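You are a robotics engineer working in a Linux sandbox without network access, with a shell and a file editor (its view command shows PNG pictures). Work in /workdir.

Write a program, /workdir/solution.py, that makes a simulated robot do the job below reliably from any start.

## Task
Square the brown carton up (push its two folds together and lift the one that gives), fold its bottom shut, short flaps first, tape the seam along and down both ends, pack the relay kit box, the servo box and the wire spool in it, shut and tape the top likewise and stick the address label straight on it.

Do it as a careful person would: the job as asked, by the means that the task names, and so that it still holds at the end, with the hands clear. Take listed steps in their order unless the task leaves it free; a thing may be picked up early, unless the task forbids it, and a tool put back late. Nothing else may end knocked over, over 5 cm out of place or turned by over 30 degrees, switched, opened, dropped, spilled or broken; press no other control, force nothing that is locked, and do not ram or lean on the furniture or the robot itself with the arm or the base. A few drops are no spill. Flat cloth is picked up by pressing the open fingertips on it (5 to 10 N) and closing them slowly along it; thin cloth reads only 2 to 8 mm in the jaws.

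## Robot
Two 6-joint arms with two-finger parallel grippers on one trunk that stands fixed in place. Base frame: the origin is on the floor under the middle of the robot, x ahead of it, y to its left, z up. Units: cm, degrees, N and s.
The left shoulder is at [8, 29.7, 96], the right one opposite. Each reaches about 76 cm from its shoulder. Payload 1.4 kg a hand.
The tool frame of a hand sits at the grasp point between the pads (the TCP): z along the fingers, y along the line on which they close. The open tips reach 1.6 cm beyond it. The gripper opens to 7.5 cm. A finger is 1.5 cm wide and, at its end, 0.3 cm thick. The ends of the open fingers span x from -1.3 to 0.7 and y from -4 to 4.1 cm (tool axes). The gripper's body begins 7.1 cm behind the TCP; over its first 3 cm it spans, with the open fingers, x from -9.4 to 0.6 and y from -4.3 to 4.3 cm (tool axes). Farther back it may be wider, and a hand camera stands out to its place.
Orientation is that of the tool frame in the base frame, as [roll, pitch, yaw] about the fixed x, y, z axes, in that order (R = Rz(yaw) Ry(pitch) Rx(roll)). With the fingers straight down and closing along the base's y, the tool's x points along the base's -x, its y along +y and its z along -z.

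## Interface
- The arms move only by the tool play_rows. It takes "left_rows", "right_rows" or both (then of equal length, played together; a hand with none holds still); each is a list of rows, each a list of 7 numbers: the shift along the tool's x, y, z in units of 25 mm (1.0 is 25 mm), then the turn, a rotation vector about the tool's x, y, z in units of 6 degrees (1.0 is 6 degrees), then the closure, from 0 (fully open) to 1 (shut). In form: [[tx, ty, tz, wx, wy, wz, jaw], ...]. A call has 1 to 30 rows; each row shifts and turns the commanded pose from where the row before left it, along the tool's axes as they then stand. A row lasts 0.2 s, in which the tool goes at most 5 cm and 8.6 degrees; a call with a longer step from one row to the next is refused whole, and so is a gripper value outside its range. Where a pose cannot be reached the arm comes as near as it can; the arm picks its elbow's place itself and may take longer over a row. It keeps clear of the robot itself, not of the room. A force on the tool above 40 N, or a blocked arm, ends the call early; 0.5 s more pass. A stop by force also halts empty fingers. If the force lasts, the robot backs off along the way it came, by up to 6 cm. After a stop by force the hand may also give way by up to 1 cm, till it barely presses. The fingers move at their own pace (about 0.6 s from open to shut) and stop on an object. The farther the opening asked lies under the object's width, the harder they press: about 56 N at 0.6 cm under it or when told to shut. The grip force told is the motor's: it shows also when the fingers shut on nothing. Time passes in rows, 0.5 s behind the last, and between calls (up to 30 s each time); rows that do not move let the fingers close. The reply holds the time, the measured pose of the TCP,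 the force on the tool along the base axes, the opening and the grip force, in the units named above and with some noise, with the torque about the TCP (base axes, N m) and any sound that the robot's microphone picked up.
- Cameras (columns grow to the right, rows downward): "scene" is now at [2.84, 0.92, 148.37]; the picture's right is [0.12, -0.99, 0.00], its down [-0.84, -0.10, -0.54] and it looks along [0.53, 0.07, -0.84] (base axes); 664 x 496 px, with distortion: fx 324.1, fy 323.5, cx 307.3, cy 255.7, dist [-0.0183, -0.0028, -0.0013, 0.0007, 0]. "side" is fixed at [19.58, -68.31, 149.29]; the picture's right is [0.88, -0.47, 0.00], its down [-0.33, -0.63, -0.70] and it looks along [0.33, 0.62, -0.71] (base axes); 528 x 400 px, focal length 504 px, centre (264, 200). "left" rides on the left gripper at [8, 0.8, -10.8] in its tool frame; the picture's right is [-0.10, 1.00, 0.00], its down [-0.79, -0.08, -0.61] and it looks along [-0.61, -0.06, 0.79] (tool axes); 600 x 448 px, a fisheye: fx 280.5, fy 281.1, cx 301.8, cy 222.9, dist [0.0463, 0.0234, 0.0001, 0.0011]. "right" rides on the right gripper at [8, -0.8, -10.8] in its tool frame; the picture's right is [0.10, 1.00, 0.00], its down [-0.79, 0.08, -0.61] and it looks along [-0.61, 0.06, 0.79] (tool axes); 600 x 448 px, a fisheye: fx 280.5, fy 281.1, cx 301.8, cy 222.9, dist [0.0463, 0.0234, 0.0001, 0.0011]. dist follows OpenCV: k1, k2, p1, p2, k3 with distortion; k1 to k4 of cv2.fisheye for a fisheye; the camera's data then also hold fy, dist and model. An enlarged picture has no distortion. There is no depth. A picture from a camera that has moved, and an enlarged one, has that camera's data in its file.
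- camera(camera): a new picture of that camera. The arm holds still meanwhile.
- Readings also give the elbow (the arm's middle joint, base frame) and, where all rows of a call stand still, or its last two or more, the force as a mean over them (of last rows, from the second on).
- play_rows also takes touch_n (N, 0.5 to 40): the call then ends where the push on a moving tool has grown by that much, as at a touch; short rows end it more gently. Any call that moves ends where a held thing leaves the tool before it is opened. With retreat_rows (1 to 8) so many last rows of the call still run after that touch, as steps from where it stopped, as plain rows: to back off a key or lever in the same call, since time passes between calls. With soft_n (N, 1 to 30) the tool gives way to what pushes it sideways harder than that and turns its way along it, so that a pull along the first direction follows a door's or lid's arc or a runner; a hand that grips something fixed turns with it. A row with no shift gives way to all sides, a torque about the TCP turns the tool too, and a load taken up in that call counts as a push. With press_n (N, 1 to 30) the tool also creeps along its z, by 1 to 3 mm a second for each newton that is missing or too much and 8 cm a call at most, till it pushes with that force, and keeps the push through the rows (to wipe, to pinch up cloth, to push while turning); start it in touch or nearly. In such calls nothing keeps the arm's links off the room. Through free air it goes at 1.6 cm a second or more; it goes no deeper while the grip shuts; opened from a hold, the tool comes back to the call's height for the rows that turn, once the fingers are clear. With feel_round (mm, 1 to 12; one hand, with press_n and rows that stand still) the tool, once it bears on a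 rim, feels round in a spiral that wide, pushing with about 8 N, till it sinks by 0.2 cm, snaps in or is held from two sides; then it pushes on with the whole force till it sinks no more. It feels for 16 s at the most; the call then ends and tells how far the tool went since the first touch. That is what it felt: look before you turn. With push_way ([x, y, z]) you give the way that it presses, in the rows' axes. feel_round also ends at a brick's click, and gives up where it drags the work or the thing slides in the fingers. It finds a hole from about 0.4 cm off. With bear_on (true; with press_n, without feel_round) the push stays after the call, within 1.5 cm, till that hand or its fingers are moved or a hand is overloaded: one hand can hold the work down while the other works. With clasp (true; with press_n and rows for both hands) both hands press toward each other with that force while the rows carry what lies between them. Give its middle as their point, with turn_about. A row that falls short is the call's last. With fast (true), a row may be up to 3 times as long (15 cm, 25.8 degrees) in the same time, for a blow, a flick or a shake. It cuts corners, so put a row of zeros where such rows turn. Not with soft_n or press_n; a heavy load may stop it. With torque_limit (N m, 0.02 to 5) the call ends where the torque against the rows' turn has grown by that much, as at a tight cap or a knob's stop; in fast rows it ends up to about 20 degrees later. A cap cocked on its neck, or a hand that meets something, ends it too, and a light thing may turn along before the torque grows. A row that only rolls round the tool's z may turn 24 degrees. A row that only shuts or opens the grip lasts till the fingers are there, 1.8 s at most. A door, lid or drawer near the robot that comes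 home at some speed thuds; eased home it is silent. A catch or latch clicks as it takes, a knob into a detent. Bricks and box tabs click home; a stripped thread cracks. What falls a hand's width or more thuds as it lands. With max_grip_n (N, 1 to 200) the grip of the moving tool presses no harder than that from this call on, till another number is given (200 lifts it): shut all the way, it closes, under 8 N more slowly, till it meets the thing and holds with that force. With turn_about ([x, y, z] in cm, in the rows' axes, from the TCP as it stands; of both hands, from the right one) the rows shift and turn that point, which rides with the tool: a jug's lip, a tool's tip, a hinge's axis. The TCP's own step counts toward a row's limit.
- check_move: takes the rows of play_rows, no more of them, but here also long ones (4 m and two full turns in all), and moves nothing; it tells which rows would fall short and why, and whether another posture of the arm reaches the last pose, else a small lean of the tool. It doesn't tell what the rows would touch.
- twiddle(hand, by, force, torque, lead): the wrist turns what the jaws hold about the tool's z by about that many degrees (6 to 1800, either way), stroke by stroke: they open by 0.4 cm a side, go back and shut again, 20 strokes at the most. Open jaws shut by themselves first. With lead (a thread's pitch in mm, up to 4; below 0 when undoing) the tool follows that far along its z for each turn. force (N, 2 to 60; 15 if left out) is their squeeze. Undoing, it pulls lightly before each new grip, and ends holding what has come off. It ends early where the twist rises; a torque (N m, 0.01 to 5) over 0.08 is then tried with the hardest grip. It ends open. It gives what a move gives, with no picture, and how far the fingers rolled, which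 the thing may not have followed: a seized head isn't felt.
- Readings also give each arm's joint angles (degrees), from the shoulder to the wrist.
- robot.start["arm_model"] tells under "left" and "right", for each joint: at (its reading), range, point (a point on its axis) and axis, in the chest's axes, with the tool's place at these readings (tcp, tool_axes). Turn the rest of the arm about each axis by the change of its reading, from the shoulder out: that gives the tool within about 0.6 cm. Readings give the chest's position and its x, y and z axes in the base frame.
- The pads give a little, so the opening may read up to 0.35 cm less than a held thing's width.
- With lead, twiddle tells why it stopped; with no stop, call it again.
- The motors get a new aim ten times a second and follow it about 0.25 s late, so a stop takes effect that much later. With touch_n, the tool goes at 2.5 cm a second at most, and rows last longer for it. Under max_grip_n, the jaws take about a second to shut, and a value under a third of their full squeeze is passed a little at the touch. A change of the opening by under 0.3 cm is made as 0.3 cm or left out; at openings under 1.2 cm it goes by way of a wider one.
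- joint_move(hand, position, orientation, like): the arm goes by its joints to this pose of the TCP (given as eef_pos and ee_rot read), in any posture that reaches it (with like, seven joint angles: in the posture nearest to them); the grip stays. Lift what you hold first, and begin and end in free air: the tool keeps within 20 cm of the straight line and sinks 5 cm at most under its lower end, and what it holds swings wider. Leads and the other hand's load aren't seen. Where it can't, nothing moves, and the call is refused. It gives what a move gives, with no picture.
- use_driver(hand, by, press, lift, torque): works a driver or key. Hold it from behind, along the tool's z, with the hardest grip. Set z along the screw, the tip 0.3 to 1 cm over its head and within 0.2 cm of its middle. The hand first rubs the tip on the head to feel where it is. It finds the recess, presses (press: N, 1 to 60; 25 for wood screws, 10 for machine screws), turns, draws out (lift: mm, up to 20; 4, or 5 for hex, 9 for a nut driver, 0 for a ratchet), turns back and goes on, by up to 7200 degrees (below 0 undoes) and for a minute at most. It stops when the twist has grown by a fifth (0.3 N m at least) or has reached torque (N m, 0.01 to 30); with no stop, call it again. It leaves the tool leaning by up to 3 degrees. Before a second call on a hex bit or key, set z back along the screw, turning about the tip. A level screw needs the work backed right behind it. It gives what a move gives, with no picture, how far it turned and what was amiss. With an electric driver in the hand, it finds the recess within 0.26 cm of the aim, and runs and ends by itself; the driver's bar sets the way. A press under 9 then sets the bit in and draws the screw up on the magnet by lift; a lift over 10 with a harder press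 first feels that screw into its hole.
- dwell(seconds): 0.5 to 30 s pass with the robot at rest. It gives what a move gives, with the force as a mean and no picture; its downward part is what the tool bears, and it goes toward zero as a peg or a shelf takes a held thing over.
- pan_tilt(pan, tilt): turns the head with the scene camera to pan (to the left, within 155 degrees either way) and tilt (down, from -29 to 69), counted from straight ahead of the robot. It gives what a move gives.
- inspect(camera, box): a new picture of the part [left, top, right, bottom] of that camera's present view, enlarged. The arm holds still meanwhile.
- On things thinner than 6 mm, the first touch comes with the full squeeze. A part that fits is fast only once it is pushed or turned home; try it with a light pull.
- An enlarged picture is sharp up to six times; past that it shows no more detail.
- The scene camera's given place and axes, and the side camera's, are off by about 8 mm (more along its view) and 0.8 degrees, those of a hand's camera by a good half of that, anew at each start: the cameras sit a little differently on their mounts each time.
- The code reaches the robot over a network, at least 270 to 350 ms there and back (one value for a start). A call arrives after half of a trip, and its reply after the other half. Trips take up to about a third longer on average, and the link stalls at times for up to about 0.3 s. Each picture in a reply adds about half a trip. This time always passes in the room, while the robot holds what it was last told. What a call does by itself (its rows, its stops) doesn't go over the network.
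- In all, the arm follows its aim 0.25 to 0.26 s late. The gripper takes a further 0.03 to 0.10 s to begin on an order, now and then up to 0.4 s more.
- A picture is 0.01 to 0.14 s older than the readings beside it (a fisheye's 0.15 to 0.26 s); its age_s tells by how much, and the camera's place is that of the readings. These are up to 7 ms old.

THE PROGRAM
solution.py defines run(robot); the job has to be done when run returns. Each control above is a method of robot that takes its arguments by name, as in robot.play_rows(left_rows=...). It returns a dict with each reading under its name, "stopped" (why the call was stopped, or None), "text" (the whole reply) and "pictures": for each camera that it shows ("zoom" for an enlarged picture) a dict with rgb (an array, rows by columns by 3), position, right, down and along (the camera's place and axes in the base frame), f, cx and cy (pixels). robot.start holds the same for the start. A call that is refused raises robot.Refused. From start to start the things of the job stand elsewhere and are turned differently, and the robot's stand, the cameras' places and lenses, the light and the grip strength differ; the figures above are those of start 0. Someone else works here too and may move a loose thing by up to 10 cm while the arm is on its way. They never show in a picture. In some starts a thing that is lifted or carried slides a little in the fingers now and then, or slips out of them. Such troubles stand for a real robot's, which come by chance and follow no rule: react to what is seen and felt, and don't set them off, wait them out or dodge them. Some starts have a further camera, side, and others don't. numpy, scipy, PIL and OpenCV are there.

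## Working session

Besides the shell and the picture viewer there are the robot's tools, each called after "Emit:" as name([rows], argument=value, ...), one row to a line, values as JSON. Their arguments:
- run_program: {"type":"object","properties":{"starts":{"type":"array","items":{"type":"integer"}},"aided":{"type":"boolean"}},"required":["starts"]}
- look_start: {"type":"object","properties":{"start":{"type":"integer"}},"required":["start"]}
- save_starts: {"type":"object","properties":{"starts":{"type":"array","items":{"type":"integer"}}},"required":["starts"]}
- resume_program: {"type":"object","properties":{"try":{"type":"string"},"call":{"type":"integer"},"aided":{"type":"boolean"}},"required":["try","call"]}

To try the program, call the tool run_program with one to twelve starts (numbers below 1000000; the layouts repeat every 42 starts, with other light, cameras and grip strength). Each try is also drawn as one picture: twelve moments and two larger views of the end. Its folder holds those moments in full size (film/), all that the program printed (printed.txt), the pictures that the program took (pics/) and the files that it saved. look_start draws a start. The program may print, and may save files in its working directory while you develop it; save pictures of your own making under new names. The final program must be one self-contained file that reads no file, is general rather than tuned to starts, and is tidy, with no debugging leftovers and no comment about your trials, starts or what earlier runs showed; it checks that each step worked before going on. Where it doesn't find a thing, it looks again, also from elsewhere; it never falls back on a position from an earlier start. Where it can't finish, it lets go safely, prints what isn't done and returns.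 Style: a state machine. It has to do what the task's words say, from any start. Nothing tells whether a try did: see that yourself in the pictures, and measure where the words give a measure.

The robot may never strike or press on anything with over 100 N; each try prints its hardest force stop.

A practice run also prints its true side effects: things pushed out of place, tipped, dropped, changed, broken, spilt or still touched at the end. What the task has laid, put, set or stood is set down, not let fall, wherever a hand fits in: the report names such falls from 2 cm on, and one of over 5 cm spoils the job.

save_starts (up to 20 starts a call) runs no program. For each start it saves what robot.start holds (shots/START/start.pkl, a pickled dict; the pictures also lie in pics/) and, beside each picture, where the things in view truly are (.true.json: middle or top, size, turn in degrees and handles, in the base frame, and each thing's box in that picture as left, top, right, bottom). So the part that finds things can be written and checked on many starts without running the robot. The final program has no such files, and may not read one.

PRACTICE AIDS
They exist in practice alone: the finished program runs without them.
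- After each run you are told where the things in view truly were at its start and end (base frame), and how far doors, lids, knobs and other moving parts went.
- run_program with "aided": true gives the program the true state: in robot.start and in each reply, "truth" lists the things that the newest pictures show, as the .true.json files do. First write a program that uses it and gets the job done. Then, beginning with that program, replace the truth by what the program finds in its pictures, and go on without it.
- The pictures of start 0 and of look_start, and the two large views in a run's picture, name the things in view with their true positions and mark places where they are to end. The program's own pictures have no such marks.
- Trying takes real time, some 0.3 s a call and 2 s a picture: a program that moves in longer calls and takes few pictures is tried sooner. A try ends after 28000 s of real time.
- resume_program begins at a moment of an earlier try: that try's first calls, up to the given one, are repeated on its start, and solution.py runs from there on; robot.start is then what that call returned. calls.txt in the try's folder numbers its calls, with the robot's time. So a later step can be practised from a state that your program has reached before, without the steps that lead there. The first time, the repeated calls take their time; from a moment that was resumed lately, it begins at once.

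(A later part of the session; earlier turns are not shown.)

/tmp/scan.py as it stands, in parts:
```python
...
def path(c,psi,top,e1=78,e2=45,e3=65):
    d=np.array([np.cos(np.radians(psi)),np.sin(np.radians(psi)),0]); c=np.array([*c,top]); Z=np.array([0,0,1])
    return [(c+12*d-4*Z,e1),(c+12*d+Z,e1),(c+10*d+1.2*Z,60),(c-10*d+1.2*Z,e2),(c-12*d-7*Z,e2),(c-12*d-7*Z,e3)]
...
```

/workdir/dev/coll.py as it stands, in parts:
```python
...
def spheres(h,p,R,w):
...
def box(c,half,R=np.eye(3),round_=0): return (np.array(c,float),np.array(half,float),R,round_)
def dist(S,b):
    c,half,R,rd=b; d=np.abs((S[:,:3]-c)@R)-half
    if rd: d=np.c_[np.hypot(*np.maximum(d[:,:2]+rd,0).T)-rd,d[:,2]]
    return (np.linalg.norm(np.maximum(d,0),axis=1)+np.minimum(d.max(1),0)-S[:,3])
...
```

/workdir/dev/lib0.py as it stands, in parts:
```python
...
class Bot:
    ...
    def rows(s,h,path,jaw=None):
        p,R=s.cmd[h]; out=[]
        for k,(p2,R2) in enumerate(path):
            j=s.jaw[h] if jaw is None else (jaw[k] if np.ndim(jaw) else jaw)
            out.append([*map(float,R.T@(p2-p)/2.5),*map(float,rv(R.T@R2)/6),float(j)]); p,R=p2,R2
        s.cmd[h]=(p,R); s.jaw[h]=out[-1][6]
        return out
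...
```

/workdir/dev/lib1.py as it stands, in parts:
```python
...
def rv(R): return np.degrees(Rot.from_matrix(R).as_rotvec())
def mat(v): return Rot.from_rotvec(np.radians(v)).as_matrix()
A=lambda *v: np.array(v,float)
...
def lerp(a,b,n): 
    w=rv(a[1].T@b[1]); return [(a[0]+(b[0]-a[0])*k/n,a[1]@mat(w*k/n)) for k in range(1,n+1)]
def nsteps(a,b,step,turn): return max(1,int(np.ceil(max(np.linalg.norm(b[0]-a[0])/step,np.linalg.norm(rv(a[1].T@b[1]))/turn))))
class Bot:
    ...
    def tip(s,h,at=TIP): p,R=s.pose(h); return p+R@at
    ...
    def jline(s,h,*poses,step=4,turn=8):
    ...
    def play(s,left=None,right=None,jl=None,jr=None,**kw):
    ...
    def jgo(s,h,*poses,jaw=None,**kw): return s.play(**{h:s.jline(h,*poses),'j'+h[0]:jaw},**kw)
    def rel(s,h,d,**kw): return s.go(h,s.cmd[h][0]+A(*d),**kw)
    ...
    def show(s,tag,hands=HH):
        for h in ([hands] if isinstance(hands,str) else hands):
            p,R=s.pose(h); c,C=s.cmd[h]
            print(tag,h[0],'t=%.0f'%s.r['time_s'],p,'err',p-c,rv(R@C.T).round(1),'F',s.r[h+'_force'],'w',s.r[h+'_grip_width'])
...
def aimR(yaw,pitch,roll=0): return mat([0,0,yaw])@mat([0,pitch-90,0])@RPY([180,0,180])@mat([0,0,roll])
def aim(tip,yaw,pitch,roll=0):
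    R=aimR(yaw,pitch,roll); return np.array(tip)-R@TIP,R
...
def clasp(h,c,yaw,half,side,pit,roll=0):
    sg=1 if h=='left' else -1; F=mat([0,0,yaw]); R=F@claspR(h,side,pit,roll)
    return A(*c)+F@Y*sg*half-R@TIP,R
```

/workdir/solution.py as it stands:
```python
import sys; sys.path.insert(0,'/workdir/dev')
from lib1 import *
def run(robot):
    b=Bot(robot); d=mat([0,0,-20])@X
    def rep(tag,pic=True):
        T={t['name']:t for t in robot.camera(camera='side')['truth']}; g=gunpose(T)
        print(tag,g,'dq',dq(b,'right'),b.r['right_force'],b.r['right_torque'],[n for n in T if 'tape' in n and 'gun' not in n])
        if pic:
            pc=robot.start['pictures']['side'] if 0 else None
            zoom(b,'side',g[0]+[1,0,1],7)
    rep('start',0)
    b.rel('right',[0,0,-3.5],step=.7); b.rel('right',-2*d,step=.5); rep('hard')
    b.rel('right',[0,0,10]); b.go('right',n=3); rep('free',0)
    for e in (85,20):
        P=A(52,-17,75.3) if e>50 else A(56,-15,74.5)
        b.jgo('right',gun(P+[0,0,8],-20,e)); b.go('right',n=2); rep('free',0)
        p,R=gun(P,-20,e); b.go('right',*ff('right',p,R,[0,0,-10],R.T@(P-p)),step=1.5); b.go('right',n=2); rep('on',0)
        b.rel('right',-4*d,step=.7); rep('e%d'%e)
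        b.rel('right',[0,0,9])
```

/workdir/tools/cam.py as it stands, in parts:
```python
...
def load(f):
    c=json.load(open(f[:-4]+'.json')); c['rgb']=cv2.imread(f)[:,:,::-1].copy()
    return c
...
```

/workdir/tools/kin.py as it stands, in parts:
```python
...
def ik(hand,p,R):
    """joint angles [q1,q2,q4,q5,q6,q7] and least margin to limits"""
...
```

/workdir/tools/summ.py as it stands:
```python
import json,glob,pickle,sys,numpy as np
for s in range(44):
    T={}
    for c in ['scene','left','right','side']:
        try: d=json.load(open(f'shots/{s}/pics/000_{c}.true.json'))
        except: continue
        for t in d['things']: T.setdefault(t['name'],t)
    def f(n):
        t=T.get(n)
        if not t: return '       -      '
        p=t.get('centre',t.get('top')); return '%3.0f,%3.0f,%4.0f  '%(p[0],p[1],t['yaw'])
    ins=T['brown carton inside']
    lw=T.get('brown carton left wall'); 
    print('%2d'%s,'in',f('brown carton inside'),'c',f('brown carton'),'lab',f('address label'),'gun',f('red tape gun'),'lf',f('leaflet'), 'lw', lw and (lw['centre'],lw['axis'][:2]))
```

View /workdir/runs/020_start11/film.png

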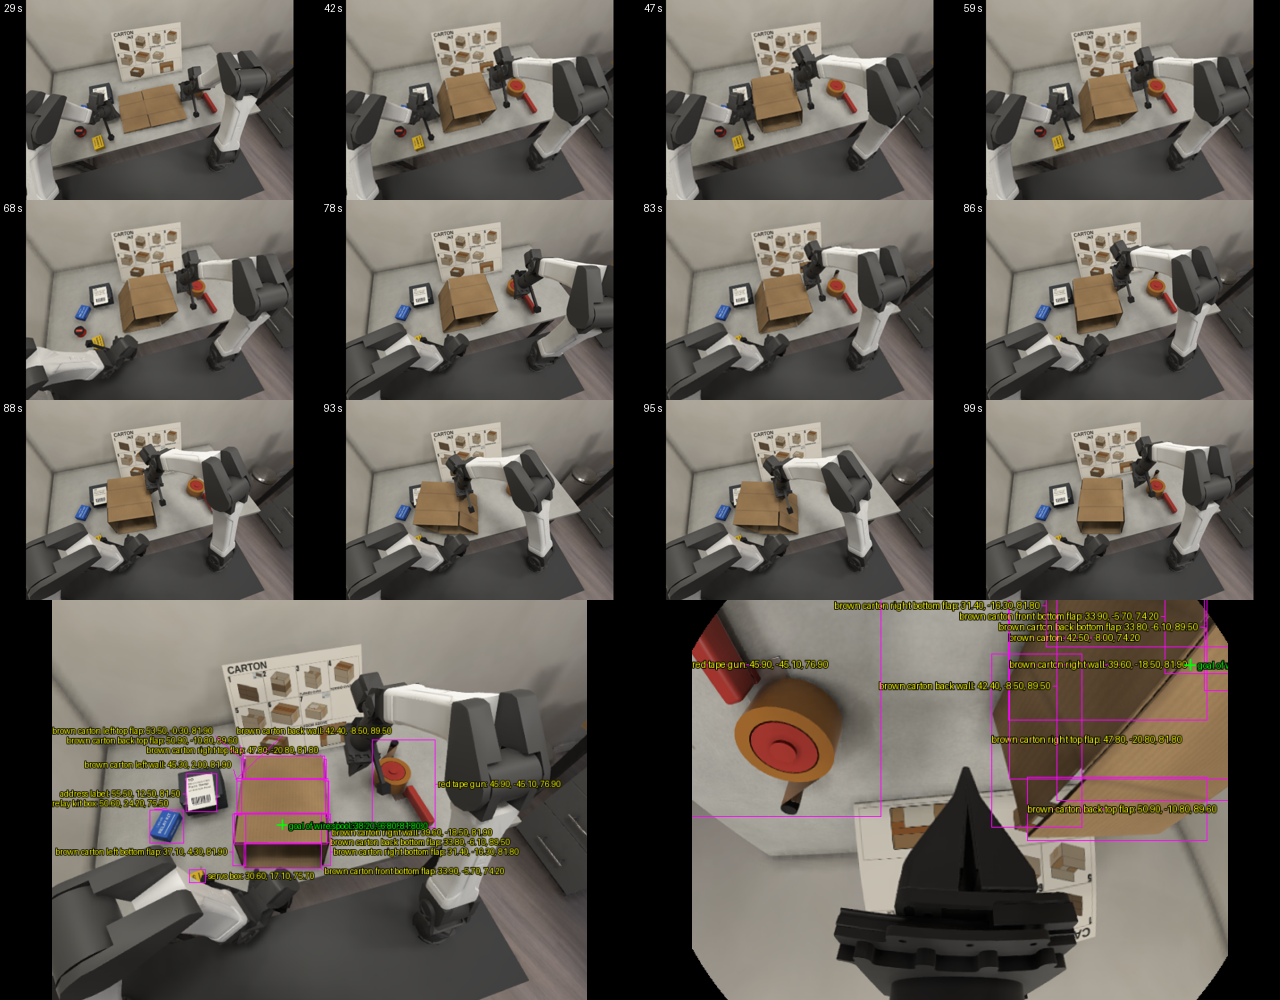

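```bash
cd /workdir && cat runs/020_start11/solution.py; tail -5 runs/020_start11/calls.txt | cut -c1-200; python3 - <<'E'
import json
d=json.load(open('shots/11/pics/000_scene.true.json'))
for t in (d if isinstance(d,list) else d.get('things',d)):
    print(json.dumps(t)[:420])
E
python3 tools/summ.py | cut -c1-200
```

```text
import sys; sys.path.insert(0,'/workdir/dev')
from lib0 import *
from coll import *
TIP=np.array([0,0,1.6])
def face(d,tip,tilt,lean=30):
    R=mat([d*tilt,0,0])@mat([0,-lean,0])@frame([0,0,-1],[-1,0,0]); return np.array(tip)-R@TIP,R
def aim(tip,yaw,pitch,roll=0):
    R=mat([0,0,yaw])@mat([0,pitch-90,0])@frame([0,0,-1],[1,0,0])@mat([0,0,roll]); return np.array(tip)-R@TIP,R
def aim(tip,yaw,pitch,roll=0):
    R=mat([0,0,yaw])@mat([0,pitch-90,0])@frame([0,0,-1],[-1,0,0])@mat([0,0,180+roll]); return np.array(tip)-R@TIP,R
def aim(tip,yaw,pitch,roll=0):
    R=mat([0,0,yaw])@mat([0,pitch-90,0])@RPY([180,0,180])@mat([0,0,roll]); return np.array(tip)-R@TIP,R
def run(robot):
    b=Bot(robot)
    def tp(h): return b.pose(h)[0]+b.pose(h)[1]@TIP
    rel(b,'left',[0,1,3]); b.go('left',*aim([27,4,82],-30,45,90))
    b.go('left',*aim([30,-5,78],-30,45,90)); b.go('left',*aim([35,-6.5,76],-30,45,90))
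    touch(b,'left',[0,0,-1],3,8); b.show('pin',['left'])
    b.go('right',*face(1,[36,-34,88],8,20))
    rel(b,'left',[-8,-6,0],step=1); T=tr(b,'dragged')
    rel(b,'left',[0,0,-.6]); b.show('pin',['left'])
    c=T['brown carton']['centre']; B=np.array([c[0],c[1]-10.5,74.3])
    def arc(t): return B+15.5*np.array([0,-np.cos(np.radians(t)),np.sin(np.radians(t))])+[0,0,-1.2]
    b.go('right',*face(1,arc(60)+[0,-2,0],8,20))
    for t in (70,90,105,120):
        b.go('right',*face(1,arc(t),8,20),step=1); tr(b,'%d %s'%(t,b.r['right_force']))
    for t in (135,150,160):
        b.go('right',*face(1,B+14*np.array([0,-np.cos(np.radians(t)),np.sin(np.radians(t))])+[0,-.4,0],8,20),step=1); tr(b,'%d %s'%(t,b.r['right_force']))
        if b.r['stopped']: break
    b.go('right',*face(1,arc(60)+[0,-2,3],8,20),step=1.5); tr(b,'free')
if __name__=='__main__':
    print(aim([0,0,0],0,45)[1],RPY([180,0,180]))
    for p in ([27,4,82],[35,-6.5,74.4],[27,-12.5,74.4]): print(clear('left',*aim(p,-30,45,90),0,ENV11),clear('left',*aim(p,-30,45,-90),0,ENV11))
70 92.9 s camera
71 94.7 s play_rows
72 95.1 s camera
73 98.7 s play_rows
74 99.1 s camera
{"name": "brown carton", "centre": [44.5, -8.5, 74.2], "size": [21.0, 10.1, 0.4], "yaw": -90.0, "tilt": 0, "foot_top_z": [74.0, 74.3]}
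{"name": "relay kit box", "centre": [50.6, 24.2, 75.5], "size": [8.2, 5.2, 3.0], "yaw": -28.0, "tilt": 0, "foot_top_z": [74.0, 77.0], "box": [204, 214, 244, 253]}
{"name": "brown carton inside", "top": [40.0, -8.5, 81.8], "size": [19.8, 13.8], "yaw": -90.0}
{"name": "servo box", "centre": [30.6, 17.1, 75.7], "size": [6.4, 4.6, 3.4], "yaw": 8.0, "tilt": 0, "foot_top_z": [74.0, 77.4], "box": [227, 294, 251, 329]}
{"name": "wire spool", "centre": [39.3, 26.0, 75.6], "size": [5.2, 5.2, 3.2], "yaw": 77.0, "tilt": 0, "foot_top_z": [74.0, 77.2], "box": [193, 260, 220, 287]}
{"name": "address label", "centre": [55.5, 12.5, 81.5], "size": [7.6, 11.4, 0.0], "yaw": -90.0, "tilt": 0, "foot_top_z": [81.4, 81.6], "box": [253, 185, 291, 225]}
{"name": "brown carton left bottom flap", "centre": [36.0, -5.5, 74.8], "handles": [[33.0, -7.9, 74.9]], "moves": "turns", "axis": [0.0, -1.0, 0.03], "pivot": [39.8, -5.5, 74.8], "now": 0.0, "shut_open": [90.0, 0.0], "box": [313, 281, 379, 315]}
{"name": "brown carton front bottom flap", "centre": [35.6, -8.5, 74.2], "handles": [[32.6, -5.1, 74.2]], "moves": "turns", "axis": [0.0, 1.0, 0.0], "pivot": [39.4, -8.5, 74.2], "now": 0.0, "shut_open": [90.0, 0.0], "box": [312, 287, 407, 321]}
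{"name": "brown carton left wall", "centre": [44.5, -5.5, 74.8], "moves": "turns", "axis": [-1.0, 0.0, 0.0], "pivot": [44.5, -13.0, 74.9], "now": 2.0, "shut_open": [90.0, 0.0], "box": [313, 245, 380, 284]}
{"name": "brown carton back bottom flap", "centre": [35.6, -23.5, 75.1], "handles": [[32.6, -26.9, 75.1]], "moves": "turns", "axis": [0.0, -1.0, 0.0], "pivot": [39.4, -23.5, 75.1], "now": 0.0, "shut_open": [90.0, 0.0], "box": [381, 285, 480, 324]}
{"name": "brown carton right bottom flap", "centre": [36.0, -26.5, 74.4], "handles": [[33.0, -24.1, 74.4]], "moves": "turns", "axis": [0.0, 1.0, -0.03], "pivot": [39.8, -26.5, 74.4], "now": -0.0, "shut_open": [90.0, 0.0]}
{"name": "brown carton back wall", "centre": [44.5, -23.5, 75.1], "moves": "turns", "axis": [-1.0, 0.0, 0.0], "pivot": [44.5, -34.0, 74.9], "now": 178.0, "shut_open": [90.0, 0.0], "box": [378, 247, 475, 291]}
{"name": "brown carton left top flap", "centre": [53.0, -5.5, 74.8], "handles": [[56.0, -5.5, 74.8]], "moves": "turns", "axis": [0.0, 1.0, -0.03], "pivot": [49.2, -5.5, 74.8], "now": 0.0, "shut_open": [90.0, 0.0], "box": [317, 220, 378, 248]}
{"name": "brown carton right wall", "centre": [44.5, -26.5, 74.4], "moves": "turns", "axis": [-1.0, 0.0, 0.0], "pivot": [44.5, -19.0, 74.3], "now": 2.0, "shut_open": [90.0, 0.0]}
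{"name": "brown carton front top flap", "centre": [53.4, -8.5, 74.2], "handles": [[56.4, -8.5, 74.2]], "moves": "turns", "axis": [0.0, -1.0, 0.0], "pivot": [49.6, -8.5, 74.2], "now": 0.0, "shut_open": [90.0, 0.0]}
{"name": "label feeder", "centre": [58.1, 12.5, 77.7], "size": [12.0, 11.8, 7.5], "yaw": -90.0, "tilt": 0, "foot_top_z": [74.0, 81.5], "box": [247, 177, 302, 233]}
 0 in  39, -3, -68   c  43, -1, -68   lab  57, 17, -90   gun        -       lf        -       lw ([41.8, 1.7, 74.8], [-0.93, -0.38])
 1 in  49, -7,-108   c        -       lab  60, 18, -90   gun        -       lf        -       lw ([54.5, -5.1, 74.8], [-0.95, 0.3])
 2 in  48, -8, -94   c        -       lab  70, 13, -68   gun        -       lf        -       lw ([52.9, -4.9, 74.8], [-1.0, 0.07])
 3 in  41,  4, -97   c  46,  4, -97   lab  65,  9, -79   gun        -       lf        -       lw ([45.8, 6.5, 74.8], [-0.99, 0.11])
 4 in  31, -3, -77   c  36, -2, -77   lab  55, 21, -96   gun        -       lf        -       lw ([35.0, 1.0, 74.8], [-0.98, -0.22])
 5 in  42,-12, -82   c  46,-12, -82   lab  66, 10, -86   gun        -       lf        -       lw ([45.9, -8.7, 74.8], [-0.99, -0.14])
 6 in  35,-12, -85   c  40,-12, -85   lab  51, 13, -74   gun  44,-44,  -8   lf        -       lw ([39.6, -8.9, 74.8], [-1.0, -0.08])
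 7 in  53, -9, 173   c        -       lab  56, 12, -90   gun        -       lf        -       lw ([55.1, -13.4, 74.8], [0.13, 0.99])
 8 in  46, -6,-105   c        -       lab  68, 15, -96   gun        -       lf        -       lw ([51.6, -4.4, 74.8], [-0.97, 0.25])
 9 in  44, 30, -53   c        -       lab  35, 53, -54   gun        -       lf        -       lw ([46.1, 34.8, 74.8], [-0.79, -0.61])
10 in  34, -5, -85   c  38, -5, -85   lab  57, 14, -99   gun        -       lf        -       lw ([37.7, -1.9, 74.8], [-1.0, -0.09])
11 in  40, -8, -90   c  44, -8, -90   lab  56, 12, -90   gun        -       lf        -       lw ([44.5, -5.5, 74.8], [-1.0, 0.0])
12 in  40,-10,-100   c  44,-11,-100   lab  65, 12, -99   gun        -       lf        -       lw ([44.4, -8.1, 74.8], [-0.99, 0.17])
13 in  35, -8, -90   c  40, -8, -90   lab  50, 12, -90   gun        -       lf        -       lw ([39.5, -5.5, 74.8], [-1.0, 0.0])
14 in  47, -6,-116   c        -       lab  63, 22,-115   gun        -       lf        -       lw ([52.7, -5.5, 74.8], [-0.9, 0.44])
15 in  37, -7, -83   c  42, -6, -83   lab  41, 16, -81   gun        -       lf        -       lw ([41.5, -3.5, 74.8], [-0.99, -0.12])
16 in  37, -6, -81   c  42, -6, -81   lab  56, 16, -80   gun        -       lf        -       lw ([41.3, -2.6, 74.8], [-0.99, -0.16])
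17 in  35, -2, -83   c  40, -2, -83   lab  59, 16, -98   gun        -       lf        -       lw ([39.1, 1.3, 74.8], [-0.99, -0.12])
18 in  27, -7, -93   c  32, -7, -93   lab  51, 15, -91   gun        -       lf        -       lw ([31.6, -4.1, 74.8], [-1.0, 0.05])
19 in  35, -2, -85   c  40, -1, -85   lab  59, 21,-114   gun  49,-38,  26   lf        -       lw ([39.3, 1.6, 74.8], [-1.0, -0.09])
20 in  30, -7, -74   c  35, -6, -74   lab  43, 16, -85   gun        -       lf        -       lw ([33.7, -3.1, 74.8], [-0.96, -0.28])
21 in  32,-18,-132   c        -       lab  60,-24,-125   gun  12,-59, -33   lf  48,-68,-138   lw ([37.3, -18.4, 74.8], [-0.75, 0.66])
22 in  37, -4, -82   c  41, -3, -82   lab  53, 20, -93   gun        -       lf        -       lw ([40.7, 0.0, 74.8], [-0.99, -0.13])
23 in  35, -8, -90   c  40, -8, -90   lab  50, 12, -90   gun        -       lf        -       lw ([39.5, -5.5, 74.8], [-1.0, 0.0])
24 in  42, -8, -90   c  47, -8, -90   lab  66,  8, -65   gun  54,-41,  -2   lf        -       lw ([46.7, -5.2, 74.8], [-1.0, 0.0])
25 in  45, -4, -90   c  50, -4, -90   lab  60, 18, -90   gun        -       lf        -       lw ([49.5, -0.5, 74.8], [-1.0, 0.0])
26 in  49, -6,-131   c        -       lab  65, 14, -73   gun        -       lf        -       lw ([54.7, -6.4, 74.8], [-0.76, 0.65])
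27 in  46, 20, -26   c  48, 24, -26   lab  42, 53, -72   gun        -       lf        -       lw ([45.2, 24.8, 74.8], [-0.44, -0.9])
28 in  30, -6, -69   c  34, -4, -69   lab  41, 20, -87   gun        -       lf        -       lw ([33.4, -1.7, 74.8], [-0.94, -0.35])
29 in  41,-10,-112   c        -       lab  57, 16,-100   gun        -       lf        -       lw ([46.0, -8.5, 74.8], [-0.92, 0.38])
30 in  44, -8, -97   c  49, -9, -97   lab  56, 12, -90   gun        -       lf        -       lw ([49.2, -5.9, 74.8], [-0.99, 0.13])
31 in  46, -8, -75   c  50, -7, -75   lab  66, 16, -86   gun        -       lf        -       lw ([49.0, -4.2, 74.8], [-0.97, -0.26])
32 in  36, -3, -82   c  40, -2, -82   lab  63, 26, -73   gun        -       lf        -       lw ([40.1, 0.7, 74.8], [-0.99, -0.14])
33 in  43, -9,-102   c  48,-10,-102   lab  60, 12,-102   gun        -       lf        -       lw ([48.4, -6.9, 74.8], [-0.98, 0.2])
34 in  48, -8,-111   c        -       lab  60, 12, -90   gun        -       lf        -       lw ([53.0, -6.2, 74.8], [-0.94, 0.35])
35 in  34, -9, -89   c  39, -9, -89   lab  60, 15,-125   gun        -       lf        -       lw ([38.5, -6.0, 74.8], [-1.0, -0.01])
36 in  46,-10, -95   c        -       lab  67, 13,-129   gun        -       lf        -       lw ([50.2, -7.8, 74.8], [-1.0, 0.09])
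37 in  48,-13, -88   c        -       lab  67, 10, -84   gun        -       lf        -       lw ([52.0, -9.9, 74.8], [-1.0, -0.03])
38 in  41, -7, -88   c        -       lab  52, 17, -71   gun        -       lf        -       lw ([45.6, -4.1, 74.8], [-1.0, -0.04])
39 in  40, -8, -90   c  44, -8, -90   lab  56, 12, -90   gun        -       lf        -       lw ([44.5, -5.5, 74.8], [-1.0, 0.0])
40 in  34,  3, -97   c  39,  2, -97   lab  45, 29,-101   gun        -       lf        -       lw ([39.1, 5.3, 74.8], [-0.99, 0.13])
41 in  36, -9,-103   c        -       lab  60, 14,-119   gun        -       lf        -       lw ([41.0, -7.3, 74.8], [-0.98, 0.22])
42 in  39, -3, -68   c  43, -1, -68   lab  57, 17, -90   gun        -       lf        -       lw ([41.8, 1.7, 74.8], [-0.93, -0.38])
43 in  49, -7,-108   c        -       lab  60, 18, -90   gun  53,-43,  15   lf        -       lw ([54.5, -5.1, 74.8], [-0.95, 0.3])
```

```bash
cd /workdir && cat > dev/scan_clasp.py <<'E'
import sys; sys.path[:0]=['/workdir/dev','/workdir/tools']
from lib1 import *
from coll import *
import itertools
def best(h,c,phi,D,z0,z1):
    out=[]
    for side,roll,p0 in itertools.product((30,40,50,60,70),(-90,-45,0,45,90),range(-10,91,10)):
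        m=99
        for t,z in ((0,z0),(1,z1),(.5,90)):
            p,R=clasp(h,[*c,z],phi,10.8,side,p0+D*t,roll); m=min(m,ik(h,p,R)[1])
            if m<0: break
        if m<3: continue
        cl=99
        for t,z in ((0,z0),(1,z1)):
            p,R=clasp(h,[*c,z],phi,10.8,side,p0+D*t,roll); S,_,_=spheres(h,p,R,0)
            far=np.linalg.norm(S[:,:3]-p,axis=1)>4; F=mat([0,0,phi]); sg=1 if h=='left' else -1
            cl=min(cl,(S[far,2]-S[far,3]).min()-78, (sg*(S[far,:3]-[*c,z])@F[:,1]-S[far,3]).min()-10.8)
        out.append((round(min(m,cl*10)),round(m),round(cl,1),side,roll,p0))
    return sorted(out)[::-1][:2]
for c,phi in (((42,-10),0),((42,-10),30),((47,-14),30),((38,-10),30),((47,-14),0)):
  for D in (60,90):
    print(c,phi,D)
    for h in HH: print('   ',h,best(h,c,phi,D,81.7,86.6),best(h,c,phi,D,86.6,81.7)[:1],best(h,c,phi,D,81.7,80)[:1])
E
time python3 dev/scan_clasp.py | sed 's/np.float64//g'
```

```text
(42, -10) 0 60
    left [(30, 35, (3.0), 50, -45, 50), (28, 28, (3.0), 50, -45, 60)] [(23, 31, (2.3), 60, 0, 30)] [(16, 24, (1.6), 40, -45, 30)]
    right [(20, 26, (2.0), 40, -45, 30), (20, 20, (2.0), 40, -45, 40)] [(20, 28, (2.0), 40, -45, 40)] [(16, 26, (1.6), 40, -45, 30)]
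(42, -10) 0 90
    left [(19, 21, (1.9), 60, -45, 40), (19, 20, (1.9), 50, -45, 30)] [(19, 19, (1.9), 40, -45, 20)] [(2, 7, (0.2), 40, -45, 20)]
    right [(7, 7, (0.8), 40, -45, 20), (5, 8, (0.5), 50, -45, 20)] [(15, 15, (1.9), 40, -45, 20)] [(2, 11, (0.2), 40, -45, 20)]
(42, -10) 30 60
    left [(24, 24, (2.4), 60, 0, 60), (18, 30, (1.8), 50, 0, 60)] [(21, 22, (2.1), 60, 0, 40)] [(12, 35, (1.2), 40, 0, 50)]
    right [(-145, 9, (-14.5), 40, -90, 10), (-146, 18, (-14.6), 30, -90, 10)] [(-145, 9, (-14.5), 40, -90, 10)] [(-145, 9, (-14.5), 40, -90, 10)]
(42, -10) 30 90
    left [(18, 23, (1.8), 50, 0, 50), (13, 14, (1.3), 50, 0, 60)] [(13, 25, (1.3), 60, 45, 40)] [(-1, 39, (-0.1), 30, 0, 30)]
    right [] [] []
(47, -14) 30 60
    left [(22, 22, (2.4), 60, 0, 60), (18, 37, (1.8), 50, 0, 50)] [(23, 26, (2.3), 60, 0, 30)] [(12, 46, (1.2), 40, 0, 40)]
    right [(-204, 12, (-20.4), 30, -90, 10), (-204, 4, (-20.4), 30, -45, 0)] [(-204, 15, (-20.4), 30, -90, 10)] [(-204, 15, (-20.4), 30, -90, 10)]
(47, -14) 30 90
    left [(18, 19, (1.8), 50, 0, 50), (12, 37, (1.2), 40, 0, 40)] [(13, 37, (1.3), 60, 45, 40)] [(-1, 42, (-0.1), 30, 0, 30)]
    right [] [] []
(38, -10) 30 60
    left [(18, 25, (1.8), 50, 0, 70), (18, 23, (1.8), 50, 0, 60)] [(18, 24, (1.8), 50, 0, 50)] [(12, 29, (1.2), 40, 0, 50)]
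    right [(-125, 13, (-12.5), 40, -90, 20), (-125, 8, (-12.5), 40, -90, 10)] [(-125, 14, (-12.5), 40, -90, 20)] [(-125, 14, (-12.5), 40, -90, 20)]
(38, -10) 30 90
    left [(18, 19, (1.8), 50, 0, 50), (12, 29, (1.2), 40, 0, 50)] [(13, 20, (1.3), 60, 45, 40)] [(-1, 34, (-0.1), 30, 0, 30)]
    right [] [(-127, 5, (-12.7), 30, -90, 10)] [(-127, 8, (-12.7), 30, -90, 10)]
(47, -14) 0 60
    left [(30, 33, (3.0), 50, -45, 50), (27, 39, (2.7), 50, -45, 40)] [(23, 34, (2.3), 60, 0, 30)] [(16, 34, (1.6), 40, -45, 30)]
    right [(15, 15, (1.5), 50, -45, 30), (14, 19, (1.4), 40, -45, 30)] [(15, 22, (1.5), 50, -45, 20)] [(14, 30, (1.4), 40, -45, 30)]
(47, -14) 0 90
    left [(19, 21, (1.9), 60, -45, 40), (16, 16, (1.9), 50, -45, 30)] [(19, 23, (1.9), 40, -45, 20)] [(2, 19, (0.2), 40, -45, 20)]
    right [(-10, 8, (-1.0), 50, -90, 10), (-19, 3, (-1.9), 40, -45, 10)] [(12, 12, (1.4), 40, -45, 10)] [(-5, 6, (-0.5), 40, -90, 20)]
real	0m18.565s
user	0m18.391s
sys	0m0.204s
```

```bash
cd /workdir && cat >> dev/lib1.py <<'E'
def ct(b,tag,cams=('scene',),full=()):
    """carton box pose from the truth: centre, up axis (toward the bottom flaps), L axis"""
    T={}
    for c in cams:
        for t in b.robot.camera(camera=c).get('truth',[]): T[t['name']]=t
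    s=tag
    for n,t in sorted(T.items()):
        if 'now' in t and abs(t['now'])>1.5 and n not in('brown carton back wall','brown carton right wall'): s+=' %s:%.0f'%(''.join(w[0] for w in n.split()[2:]),t['now'])
    l,r=T.get('brown carton left wall'),T.get('brown carton right wall'); o=None
    if l and r:
        c=(np.array(l['centre'])+r['centre'])/2; d=np.array(l['centre'])-r['centre']; d/=np.linalg.norm(d); a=np.array(l['axis'])
        s+=' c %s ax %s L %.0f Lz %.2f'%(c,a,np.degrees(np.arctan2(d[1],d[0])),d[2]); o=(c,a,d)
    elif 'brown carton' in T: s+=' C %s'%T['brown carton']['centre']
    known=('brown carton','relay','servo','wire','address','label f','leaflet','red tape gun')
    for n,t in T.items():
        if not n.startswith(known) or (full and n.startswith(full)): s+='\n     '+' '.join(str(v) for k,v in t.items() if k not in('box','size'))
    print(s); return o,T
def both(b,fn,ts,**kw):
    """both hands through the poses fn(hand,t)"""
    P={h:[] for h in HH}; a=dict(b.cmd)
    for t in ts:
        e={h:fn(h,t) for h in HH}; n=max(nsteps(a[h],e[h],kw.get('step',2.),6) for h in HH)
        for h in HH: P[h]+=lerp(a[h],e[h],n)
        a=e
    kw.pop('step',0); return b.play(**P,**kw)
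E
cat > solution.py <<'E'
import sys; sys.path.insert(0,'/workdir/dev')
from lib1 import *
def run(robot):
    b=Bot(robot); b.jaw={h:1. for h in HH}
    (c,a,d),T=ct(b,'start'); phi=np.degrees(np.arctan2(d[1],d[0]))-90
    C=lambda h,c,half,t,ph=phi: clasp(h,c,ph,half,45,35+t,-45)
    b.rel('left',[0,0,8]); b.jgo('left',C('left',c+[-3,3,12],14,0)); b.jgo('right',C('right',c+[0,0,12],14,0))
    both(b,lambda h,t:C(h,c+[0,0,.3],t,0),[13,11.3]); ct(b,'near'); b.show('near')
    both(b,lambda h,t:C(h,c+[0,0,.3],t,0),[10.3,9.3],step=.5); ct(b,'sq'); b.show('sq'); print(np.linalg.norm(b.tip('left')-b.tip('right')))
    c1=A(43,-12,90.5)
    both(b,lambda h,t:C(h,c+(c1-c)*t,9.3,0),[1]); ct(b,'lift'); b.show('lift')
    for t in (25,50,75):
        both(b,lambda h,t:C(h,c1,9.3,t),[t-12,t]); ct(b,'rot%d'%t); print(np.linalg.norm(b.tip('left')-b.tip('right')))
    both(b,lambda h,t:C(h,A(43,-12,t),9.3,75),[86.5],step=1); ct(b,'down'); b.show('down')
    both(b,lambda h,t:C(h,A(43,-12,86.5),t,75),[13],step=1); ct(b,'free')
    both(b,lambda h,t:C(h,A(40,-12,t),16,60),[98]); ct(b,'free')
E
```

```text
(no output)
```

Emit:
resume_program(try="020_start11", call=73, aided=true)

```text
start 11: the program ran to its end; ended at 129 s after 22 calls; force stops 1, the hardest at 47 N; side effects: none; picture: runs/026_start11/film.png
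truly, at the start (base frame, cm): brown carton middle [44.5, -8.5, 74.2], turned -90.0 degrees; relay kit box middle [50.6, 24.2, 75.5], turned -28.0 degrees; brown carton inside top [40.0, -8.5, 81.8], turned -90.0 degrees; servo box middle [30.6, 17.1, 75.7], turned 8.0 degrees; wire spool middle [39.3, 26.0, 75.6], turned 77.0 degrees; address label middle [55.5, 12.5, 81.5], turned -90.0 degrees; brown carton left bottom flap middle [36.0, -5.5, 74.8], turned to 0.0 degrees (shut 90.0, open 0.0); brown carton front bottom flap middle [35.6, -8.5, 74.2], turned to 0.0 degrees (shut 90.0, open 0.0); brown carton left wall middle [44.5, -5.5, 74.8], turned to 2.0 degrees (shut 90.0, open 0.0); brown carton back bottom flap middle [35.6, -23.5, 75.1], turned to 0.0 degrees (shut 90.0, open 0.0); brown carton right bottom flap middle [36.0, -26.5, 74.4], turned to -0.0 degrees (shut 90.0, open 0.0); brown carton back wall middle [44.5, -23.5, 75.1], turned to 178.0 degrees (shut 90.0, open 0.0); brown carton left top flap middle [53.0, -5.5, 74.8], turned to 0.0 degrees (shut 90.0, open 0.0); brown carton right wall middle [44.5, -26.5, 74.4], turned to 2.0 degrees (shut 90.0, open 0.0); brown carton front top flap middle [53.4, -8.5, 74.2], turned to 0.0 degrees (shut 90.0, open 0.0); label feeder middle [58.1, 12.5, 77.7], turned -90.0 degrees
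truly, at the end (base frame, cm): brown carton middle [52.1, -13.8, 74.2], turned -144.0 degrees; relay kit box middle [50.6, 24.2, 75.5], turned -28.0 degrees; servo box middle [30.6, 17.1, 75.7], turned 8.0 degrees; wire spool middle [39.3, 26.0, 75.6], turned 77.0 degrees; address label middle [55.5, 12.5, 81.5], turned -90.0 degrees; brown carton back bottom flap middle [43.1, -9.3, 88.7], turned to 1.5 degrees (shut 90.0, open 0.0); brown carton right wall middle [41.5, -21.4, 81.4], turned to 71.8 degrees (shut 90.0, open 0.0); brown carton back wall middle [48.3, -16.6, 88.8], turned to 108.2 degrees (shut 90.0, open 0.0); brown carton left bottom flap middle [53.9, -2.1, 81.5], turned to 0.8 degrees (shut 90.0, open 0.0); brown carton right top flap middle [46.4, -28.3, 81.4], turned to 0.1 degrees (shut 90.0, open 0.0); brown carton back top flap middle [53.4, -23.8, 88.9], turned to -1.1 degrees (shut 90.0, open 0.0); brown carton right bottom flap middle [36.5, -14.5, 81.4], turned to -0.0 degrees (shut 90.0, open 0.0); brown carton left wall middle [58.8, -9.0, 81.6], turned to 71.8 degrees (shut 90.0, open 0.0); brown carton front bottom flap middle [46.9, -6.6, 74.3], turned to 1.3 degrees (shut 90.0, open 0.0); label feeder middle [58.1, 12.5, 77.7], turned -90.0 degrees; brown carton left top flap middle [63.7, -15.9, 81.5], turned to 1.3 degrees (shut 90.0, open 0.0)
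truly, parts that move: brown carton left bottom flap turns from 90 (shut) to 0 (open) degrees: 0 at the start, 0 to 1.5 on the way, 0.8 at the end; brown carton front bottom flap turns from 90 (shut) to 0 (open) degrees: 0 at the start, 0 to 1.8 on the way, 1.3 at the end; brown carton left wall turns from 90 (shut) to 0 (open) degrees: 2 at the start, 2 to 135 on the way, 71.8 at the end; brown carton back bottom flap turns from 90 (shut) to 0 (open) degrees: 0 at the start, -1.2 to 6.1 on the way, 1.5 at the end; brown carton right bottom flap turns from 90 (shut) to 0 (open) degrees: -0 at the start, -0 to -0 on the way, -0 at the end; brown carton back wall turns from 90 (shut) to 0 (open) degrees: 178 at the start, 45 to 178 on the way, 108.2 at the end; brown carton left top flap turns from 90 (shut) to 0 (open) degrees: 0 at the start, 0 to 9 on the way, 1.3 at the end; brown carton right wall turns from 90 (shut) to 0 (open) degrees: 2 at the start, 2 to 135 on the way, 71.8 at the end
NO SAVED STATE
start lw:88 c [42.45 -8.25 81.9 ] ax [-0.96  0.27  0.  ] L 74 Lz 0.00
SHORT left hand out of reach, approached as far as the arm can: row 1 (row 1: the arm would meet the robot's body; short by 1.1 cm and 0.0 degrees)
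near lw:81 c [48.9 -9.9 81.8] ax [-0.71  0.7   0.  ] L 45 Lz 0.00
near l t=110 [44.38  4.11 82.82] err [-0.51  0.13 -0.03] [ 0.5  0.5 -1. ] F [-3.9, 1.9, 3.1] w 0.0
near r t=110 [ 37.44 -19.65  82.89] err [-0.79  0.33  0.04] [0.5 1.  1.7] F [-2.4, -1.9, 5.1] w 0.0
sq lw:80 c [ 49.05 -10.25  81.75] ax [-0.7   0.72  0.  ] L 44 Lz 0.00
sq l t=113 [44.02  2.16 82.95] err [-0.33  0.11  0.1 ] [ 0.4  0.2 -0.6] F [-1.9, 2.4, 3.3] w 0.0
sq r t=113 [ 38.1  -17.89  82.94] err [-0.66  0.16  0.09] [0.2 0.6 1.3] F [-2.3, -2.6, 5.7] w 0.0
18.616553392916273
lift lw:79 c [ 49.6  -12.2   84.15] ax [-0.7   0.68  0.22] L 46 Lz 0.00
lift l t=115 [44.81 -1.66 91.13] err [-0.09  0.04 -0.02] [ 0.1 -0.9 -0.7] F [-0.4, 0.4, -5.5] w 0.0
lift r t=115 [ 39.44 -21.9   91.55] err [ 0.13 -0.1   0.4 ] [ 0.1 -1.3 -0.1] F [-0.2, 2.4, -4.8] w 0.0
rot25 lw:79 c [ 50.95 -14.45  81.95] ax [-0.61  0.79  0.04] L 38 Lz 0.00
18.83497965609176
rot50 lw:80 c [ 50.9  -14.75  81.75] ax [-0.59  0.81  0.  ] L 36 Lz 0.00
18.801589613960427
MARGIN left -15.9
SHORT left hand out of reach, approached as far as the arm can: row 4 (row 4: joint 4 at its end (1 is at the shoulder); short by 0.2 cm and 5.0 degrees)
rot75 bbf:6 lw:77 c [ 50.5  -14.7   81.75] ax [-0.59  0.81 -0.01] L 36 Lz 0.00
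18.365802245863048
MARGIN left -12.7
SHORT left hand out of reach, approached as far as the arm can: row 1 (row 1: joint 4 at its end (1 is at the shoulder); short by 0.4 cm and 2.0 degrees)
down bbf:3 lw:76 c [ 50.5  -14.8   81.75] ax [-0.58  0.81 -0.02] L 35 Lz 0.00
down l t=124 [47.17 -2.7  90.85] err [0. 0. 0.] [0. 0. 0.] F [3.8, -2.8, -3.3] w 0.0
down r t=124 [ 40.16 -21.89  91.13] err [0. 0. 0.] [0. 0. 0.] F [-5.5, 2.8, 1.5] w 0.0
MARGIN left -13.6
SHORT left hand out of reach, approached as far as the arm can: row 1 (row 1: joint 4 at its end (1 is at the shoulder); short by 0.4 cm and 1.0 degrees)
free bbf:3 lw:72 c [ 50.1  -15.1   81.55] ax [-0.58  0.81 -0.01] L 35 Lz 0.00
MARGIN left -4.5
SHORT left hand out of reach, approached as far as the arm can: row 3 (row 3: joint 4 at its end (1 is at the shoulder); short by 1.0 cm and 0.0 degrees)
free lw:72 c [ 50.15 -15.2   81.5 ] ax [-0.58  0.81  0.  ] L 36 Lz 0.01
```

```bash
cd /workdir
cat > solution.py <<'E'
import sys; sys.path.insert(0,'/workdir/dev')
from lib1 import *
def run(robot):
    b=Bot(robot); rng=np.random.default_rng(1); out=[]
    b.jgo('right',aim([20,-55,105],-60,70))
    p0,R0=b.cmd['left']
    n=0
    while n<70:
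        p=A(rng.uniform(12,36),rng.uniform(-15,15),rng.uniform(76,125)); yaw=np.degrees(np.arctan2(p[1]-30,p[0]-6))
        R=aimR(yaw+rng.uniform(-40,40),rng.uniform(20,100),rng.uniform(-90,90))
        if ik('left',p,R)[1]<8: continue
        n+=1; path=b.jline('left',(p,R),step=8,turn=15); rows=[]; a=(p0,R0)
        for e in path: rows.append([*map(float,a[1].T@(e[0]-a[0])/2.5),*map(float,rv(a[1].T@e[1])/6),0.]); a=e
        try: r=robot.check_move(left_rows=rows[:30])
        except robot.Refused as e: print('refused',e); continue
        out.append((path,r['text']))
    pickle.dump(out,open('probe.pkl','wb')); print(out[0][1][:300]); print([k for k in r])
E
```

```text
(no output)
```

Emit:
run_program(starts=[37], aided=true)

```text
start 37: the program ran to its end; ended at 29 s after 71 calls; force stops 0; side effects: none; picture: runs/027_start37/film.png
truly, at the start (base frame, cm): relay kit box middle [43.4, 6.6, 75.5], turned -97.0 degrees; brown carton inside top [47.6, -13.1, 81.8], turned -88.0 degrees; servo box middle [42.7, 18.6, 75.7], turned -157.0 degrees; wire spool middle [53.0, 7.8, 75.6], turned 101.0 degrees; address label middle [66.9, 9.7, 81.5], turned -84.0 degrees; brown carton left bottom flap middle [43.5, -10.2, 74.8], turned to 0.0 degrees (shut 90.0, open 0.0); brown carton front bottom flap middle [43.2, -13.2, 74.2], turned to 0.0 degrees (shut 90.0, open 0.0); brown carton back bottom flap middle [43.7, -28.2, 75.1], turned to 0.0 degrees (shut 90.0, open 0.0); brown carton left wall middle [52.0, -9.9, 74.8], turned to 2.0 degrees (shut 90.0, open 0.0); brown carton right bottom flap middle [44.2, -31.2, 74.4], turned to -0.0 degrees (shut 90.0, open 0.0); brown carton back wall middle [52.6, -27.9, 75.1], turned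 to 178.0 degrees (shut 90.0, open 0.0); brown carton left top flap middle [60.5, -9.6, 74.8], turned to 0.0 degrees (shut 90.0, open 0.0); label feeder middle [69.5, 10.0, 77.7], turned -84.0 degrees; brown carton right wall middle [52.7, -30.9, 74.4], turned to 2.0 degrees (shut 90.0, open 0.0); brown carton front top flap middle [60.9, -12.6, 74.2], turned to 0.0 degrees (shut 90.0, open 0.0)
truly, at the end (base frame, cm): relay kit box middle [43.4, 6.6, 75.5], turned -97.0 degrees; brown carton inside top [47.6, -13.1, 81.8], turned -88.0 degrees; servo box middle [42.7, 18.6, 75.7], turned -157.0 degrees; wire spool middle [53.0, 7.8, 75.6], turned 101.0 degrees; address label middle [66.9, 9.7, 81.5], turned -84.0 degrees; brown carton left bottom flap middle [43.5, -10.2, 74.8], turned to 0.0 degrees (shut 90.0, open 0.0); brown carton front bottom flap middle [43.2, -13.2, 74.2], turned to 0.0 degrees (shut 90.0, open 0.0); brown carton left wall middle [52.0, -9.9, 74.8], turned to 2.0 degrees (shut 90.0, open 0.0); brown carton left top flap middle [60.5, -9.6, 74.8], turned to 0.0 degrees (shut 90.0, open 0.0); label feeder middle [69.5, 10.0, 77.7], turned -84.0 degrees; brown carton front top flap middle [60.9, -12.6, 74.2], turned to 0.0 degrees (shut 90.0, open 0.0)
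truly, parts that move: brown carton left bottom flap turns from 90 (shut) to 0 (open) degrees: 0 at the start, 0 to 0 on the way, 0 at the end; brown carton front bottom flap turns from 90 (shut) to 0 (open) degrees: 0 at the start, 0 to 0 on the way, 0 at the end; brown carton back bottom flap turns from 90 (shut) to 0 (open) degrees: 0 at the start, 0 to 0 on the way, 0 at the end; brown carton left wall turns from 90 (shut) to 0 (open) degrees: 2 at the start, 2 to 2 on the way, 2 at the end; brown carton right bottom flap turns from 90 (shut) to 0 (open) degrees: -0 at the start, -0 to -0 on the way, -0 at the end; brown carton back wall turns from 90 (shut) to 0 (open) degrees: 178 at the start, 178 to 178 on the way, 178 at the end; brown carton left top flap turns from 90 (shut) to 0 (open) degrees: 0 at the start, 0 to 0 on the way, 0 at the end; brown carton right wall turns from 90 (shut) to 0 (open) degrees: 2 at the start, 2 to 2 on the way, 2 at the end
left hand would fall short: row 4 (row 4: the arm would meet the robot's body; short by 1.3 cm and 5.0 degrees; no clear posture reaches the last pose from here; it does with the tool turned by [-8.0, 9.0, -9.0] degrees about the base axes)
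['stopped', 'text', 'left hand would fall short', 'truth', 'pictures']
```

```bash
cd /workdir && python3 - <<'E'
import sys; sys.path[:0]=['dev','tools']
from lib1 import *
out=pickle.load(open('runs/027_start37/probe.pkl','rb'))
ok=[];bad=[]
for path,t in out:
    m=re.search(r'short: row (\d+)',t)
    if m and 'body' in t:
        k=int(m.group(1)); bad.append(path[k-1]); ok+=path[:k-1]
    elif m: print(t[:150])
    else: ok+=path
print(len(ok),len(bad))
import coll
from scipy.optimize import minimize
So=[coll.spheres('left',*e,7.5)[0] for e in ok]; Sb=[coll.spheres('left',*e,7.5)[0] for e in bad]
def D(S,x):
    return coll.dist(S[:-6],coll.box([x[0]-15,0,75],[15,x[1],75])).min()
best=[]
for x0 in range(0,30,2):
  for y0 in range(2,22,2):
    o=np.array([D(S,(x0,y0)) for S in So]); b=np.array([D(S,(x0,y0)) for S in Sb])
    best.append(((o<0).sum()+(b>0).sum(),x0,y0,(o<0).sum(),(b>0).sum()))
print(sorted(best)[:6])
for e,S in zip(bad,Sb):
    i=np.argmin(np.hypot(S[:-6,0],S[:-6,1])-S[:-6,3]); print(e[0].round(),S[i].round(1),i)
E
```

```text
443 12
[(np.int64(11), 0, 2, np.int64(0), np.int64(11)), (np.int64(11), 0, 4, np.int64(0), np.int64(11)), (np.int64(11), 0, 6, np.int64(0), np.int64(11)), (np.int64(11), 0, 8, np.int64(0), np.int64(11)), (np.int64(11), 0, 10, np.int64(0), np.int64(11)), (np.int64(11), 0, 12, np.int64(0), np.int64(11))]
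[24. 14. 83.] [ 9.5 13.  85.4  1.9] 236
[29.  0. 80.] [15.   4.7 84.1  1.9] 236
[19. -2. 87.] [  7.5   3.4 108.1   3.3] 239
[30. -2. 86.] [15.2 -1.7 83.8  1.9] 236
[24.  7. 78.] [16.7  5.7 84.1  0. ] 175
[16.  0. 83.] [ 2.4  4.8 88.4  1.9] 236
[19. -6. 86.] [ 10.8   0.5 107.9   3.3] 239
[20. -4. 81.] [ 8.7  4.7 85.6  1.9] 236
[14. -3. 83.] [ 4.   1.9 92.2  1.9] 236
[14. -6. 89.] [ 1.5 -2.  95.9  1.9] 236
[25. -9. 78.] [14.8 -6.6 86.6  0. ] 161
[21.  2. 83.] [ 9.6 -0.  89.2  0. ] 161
```

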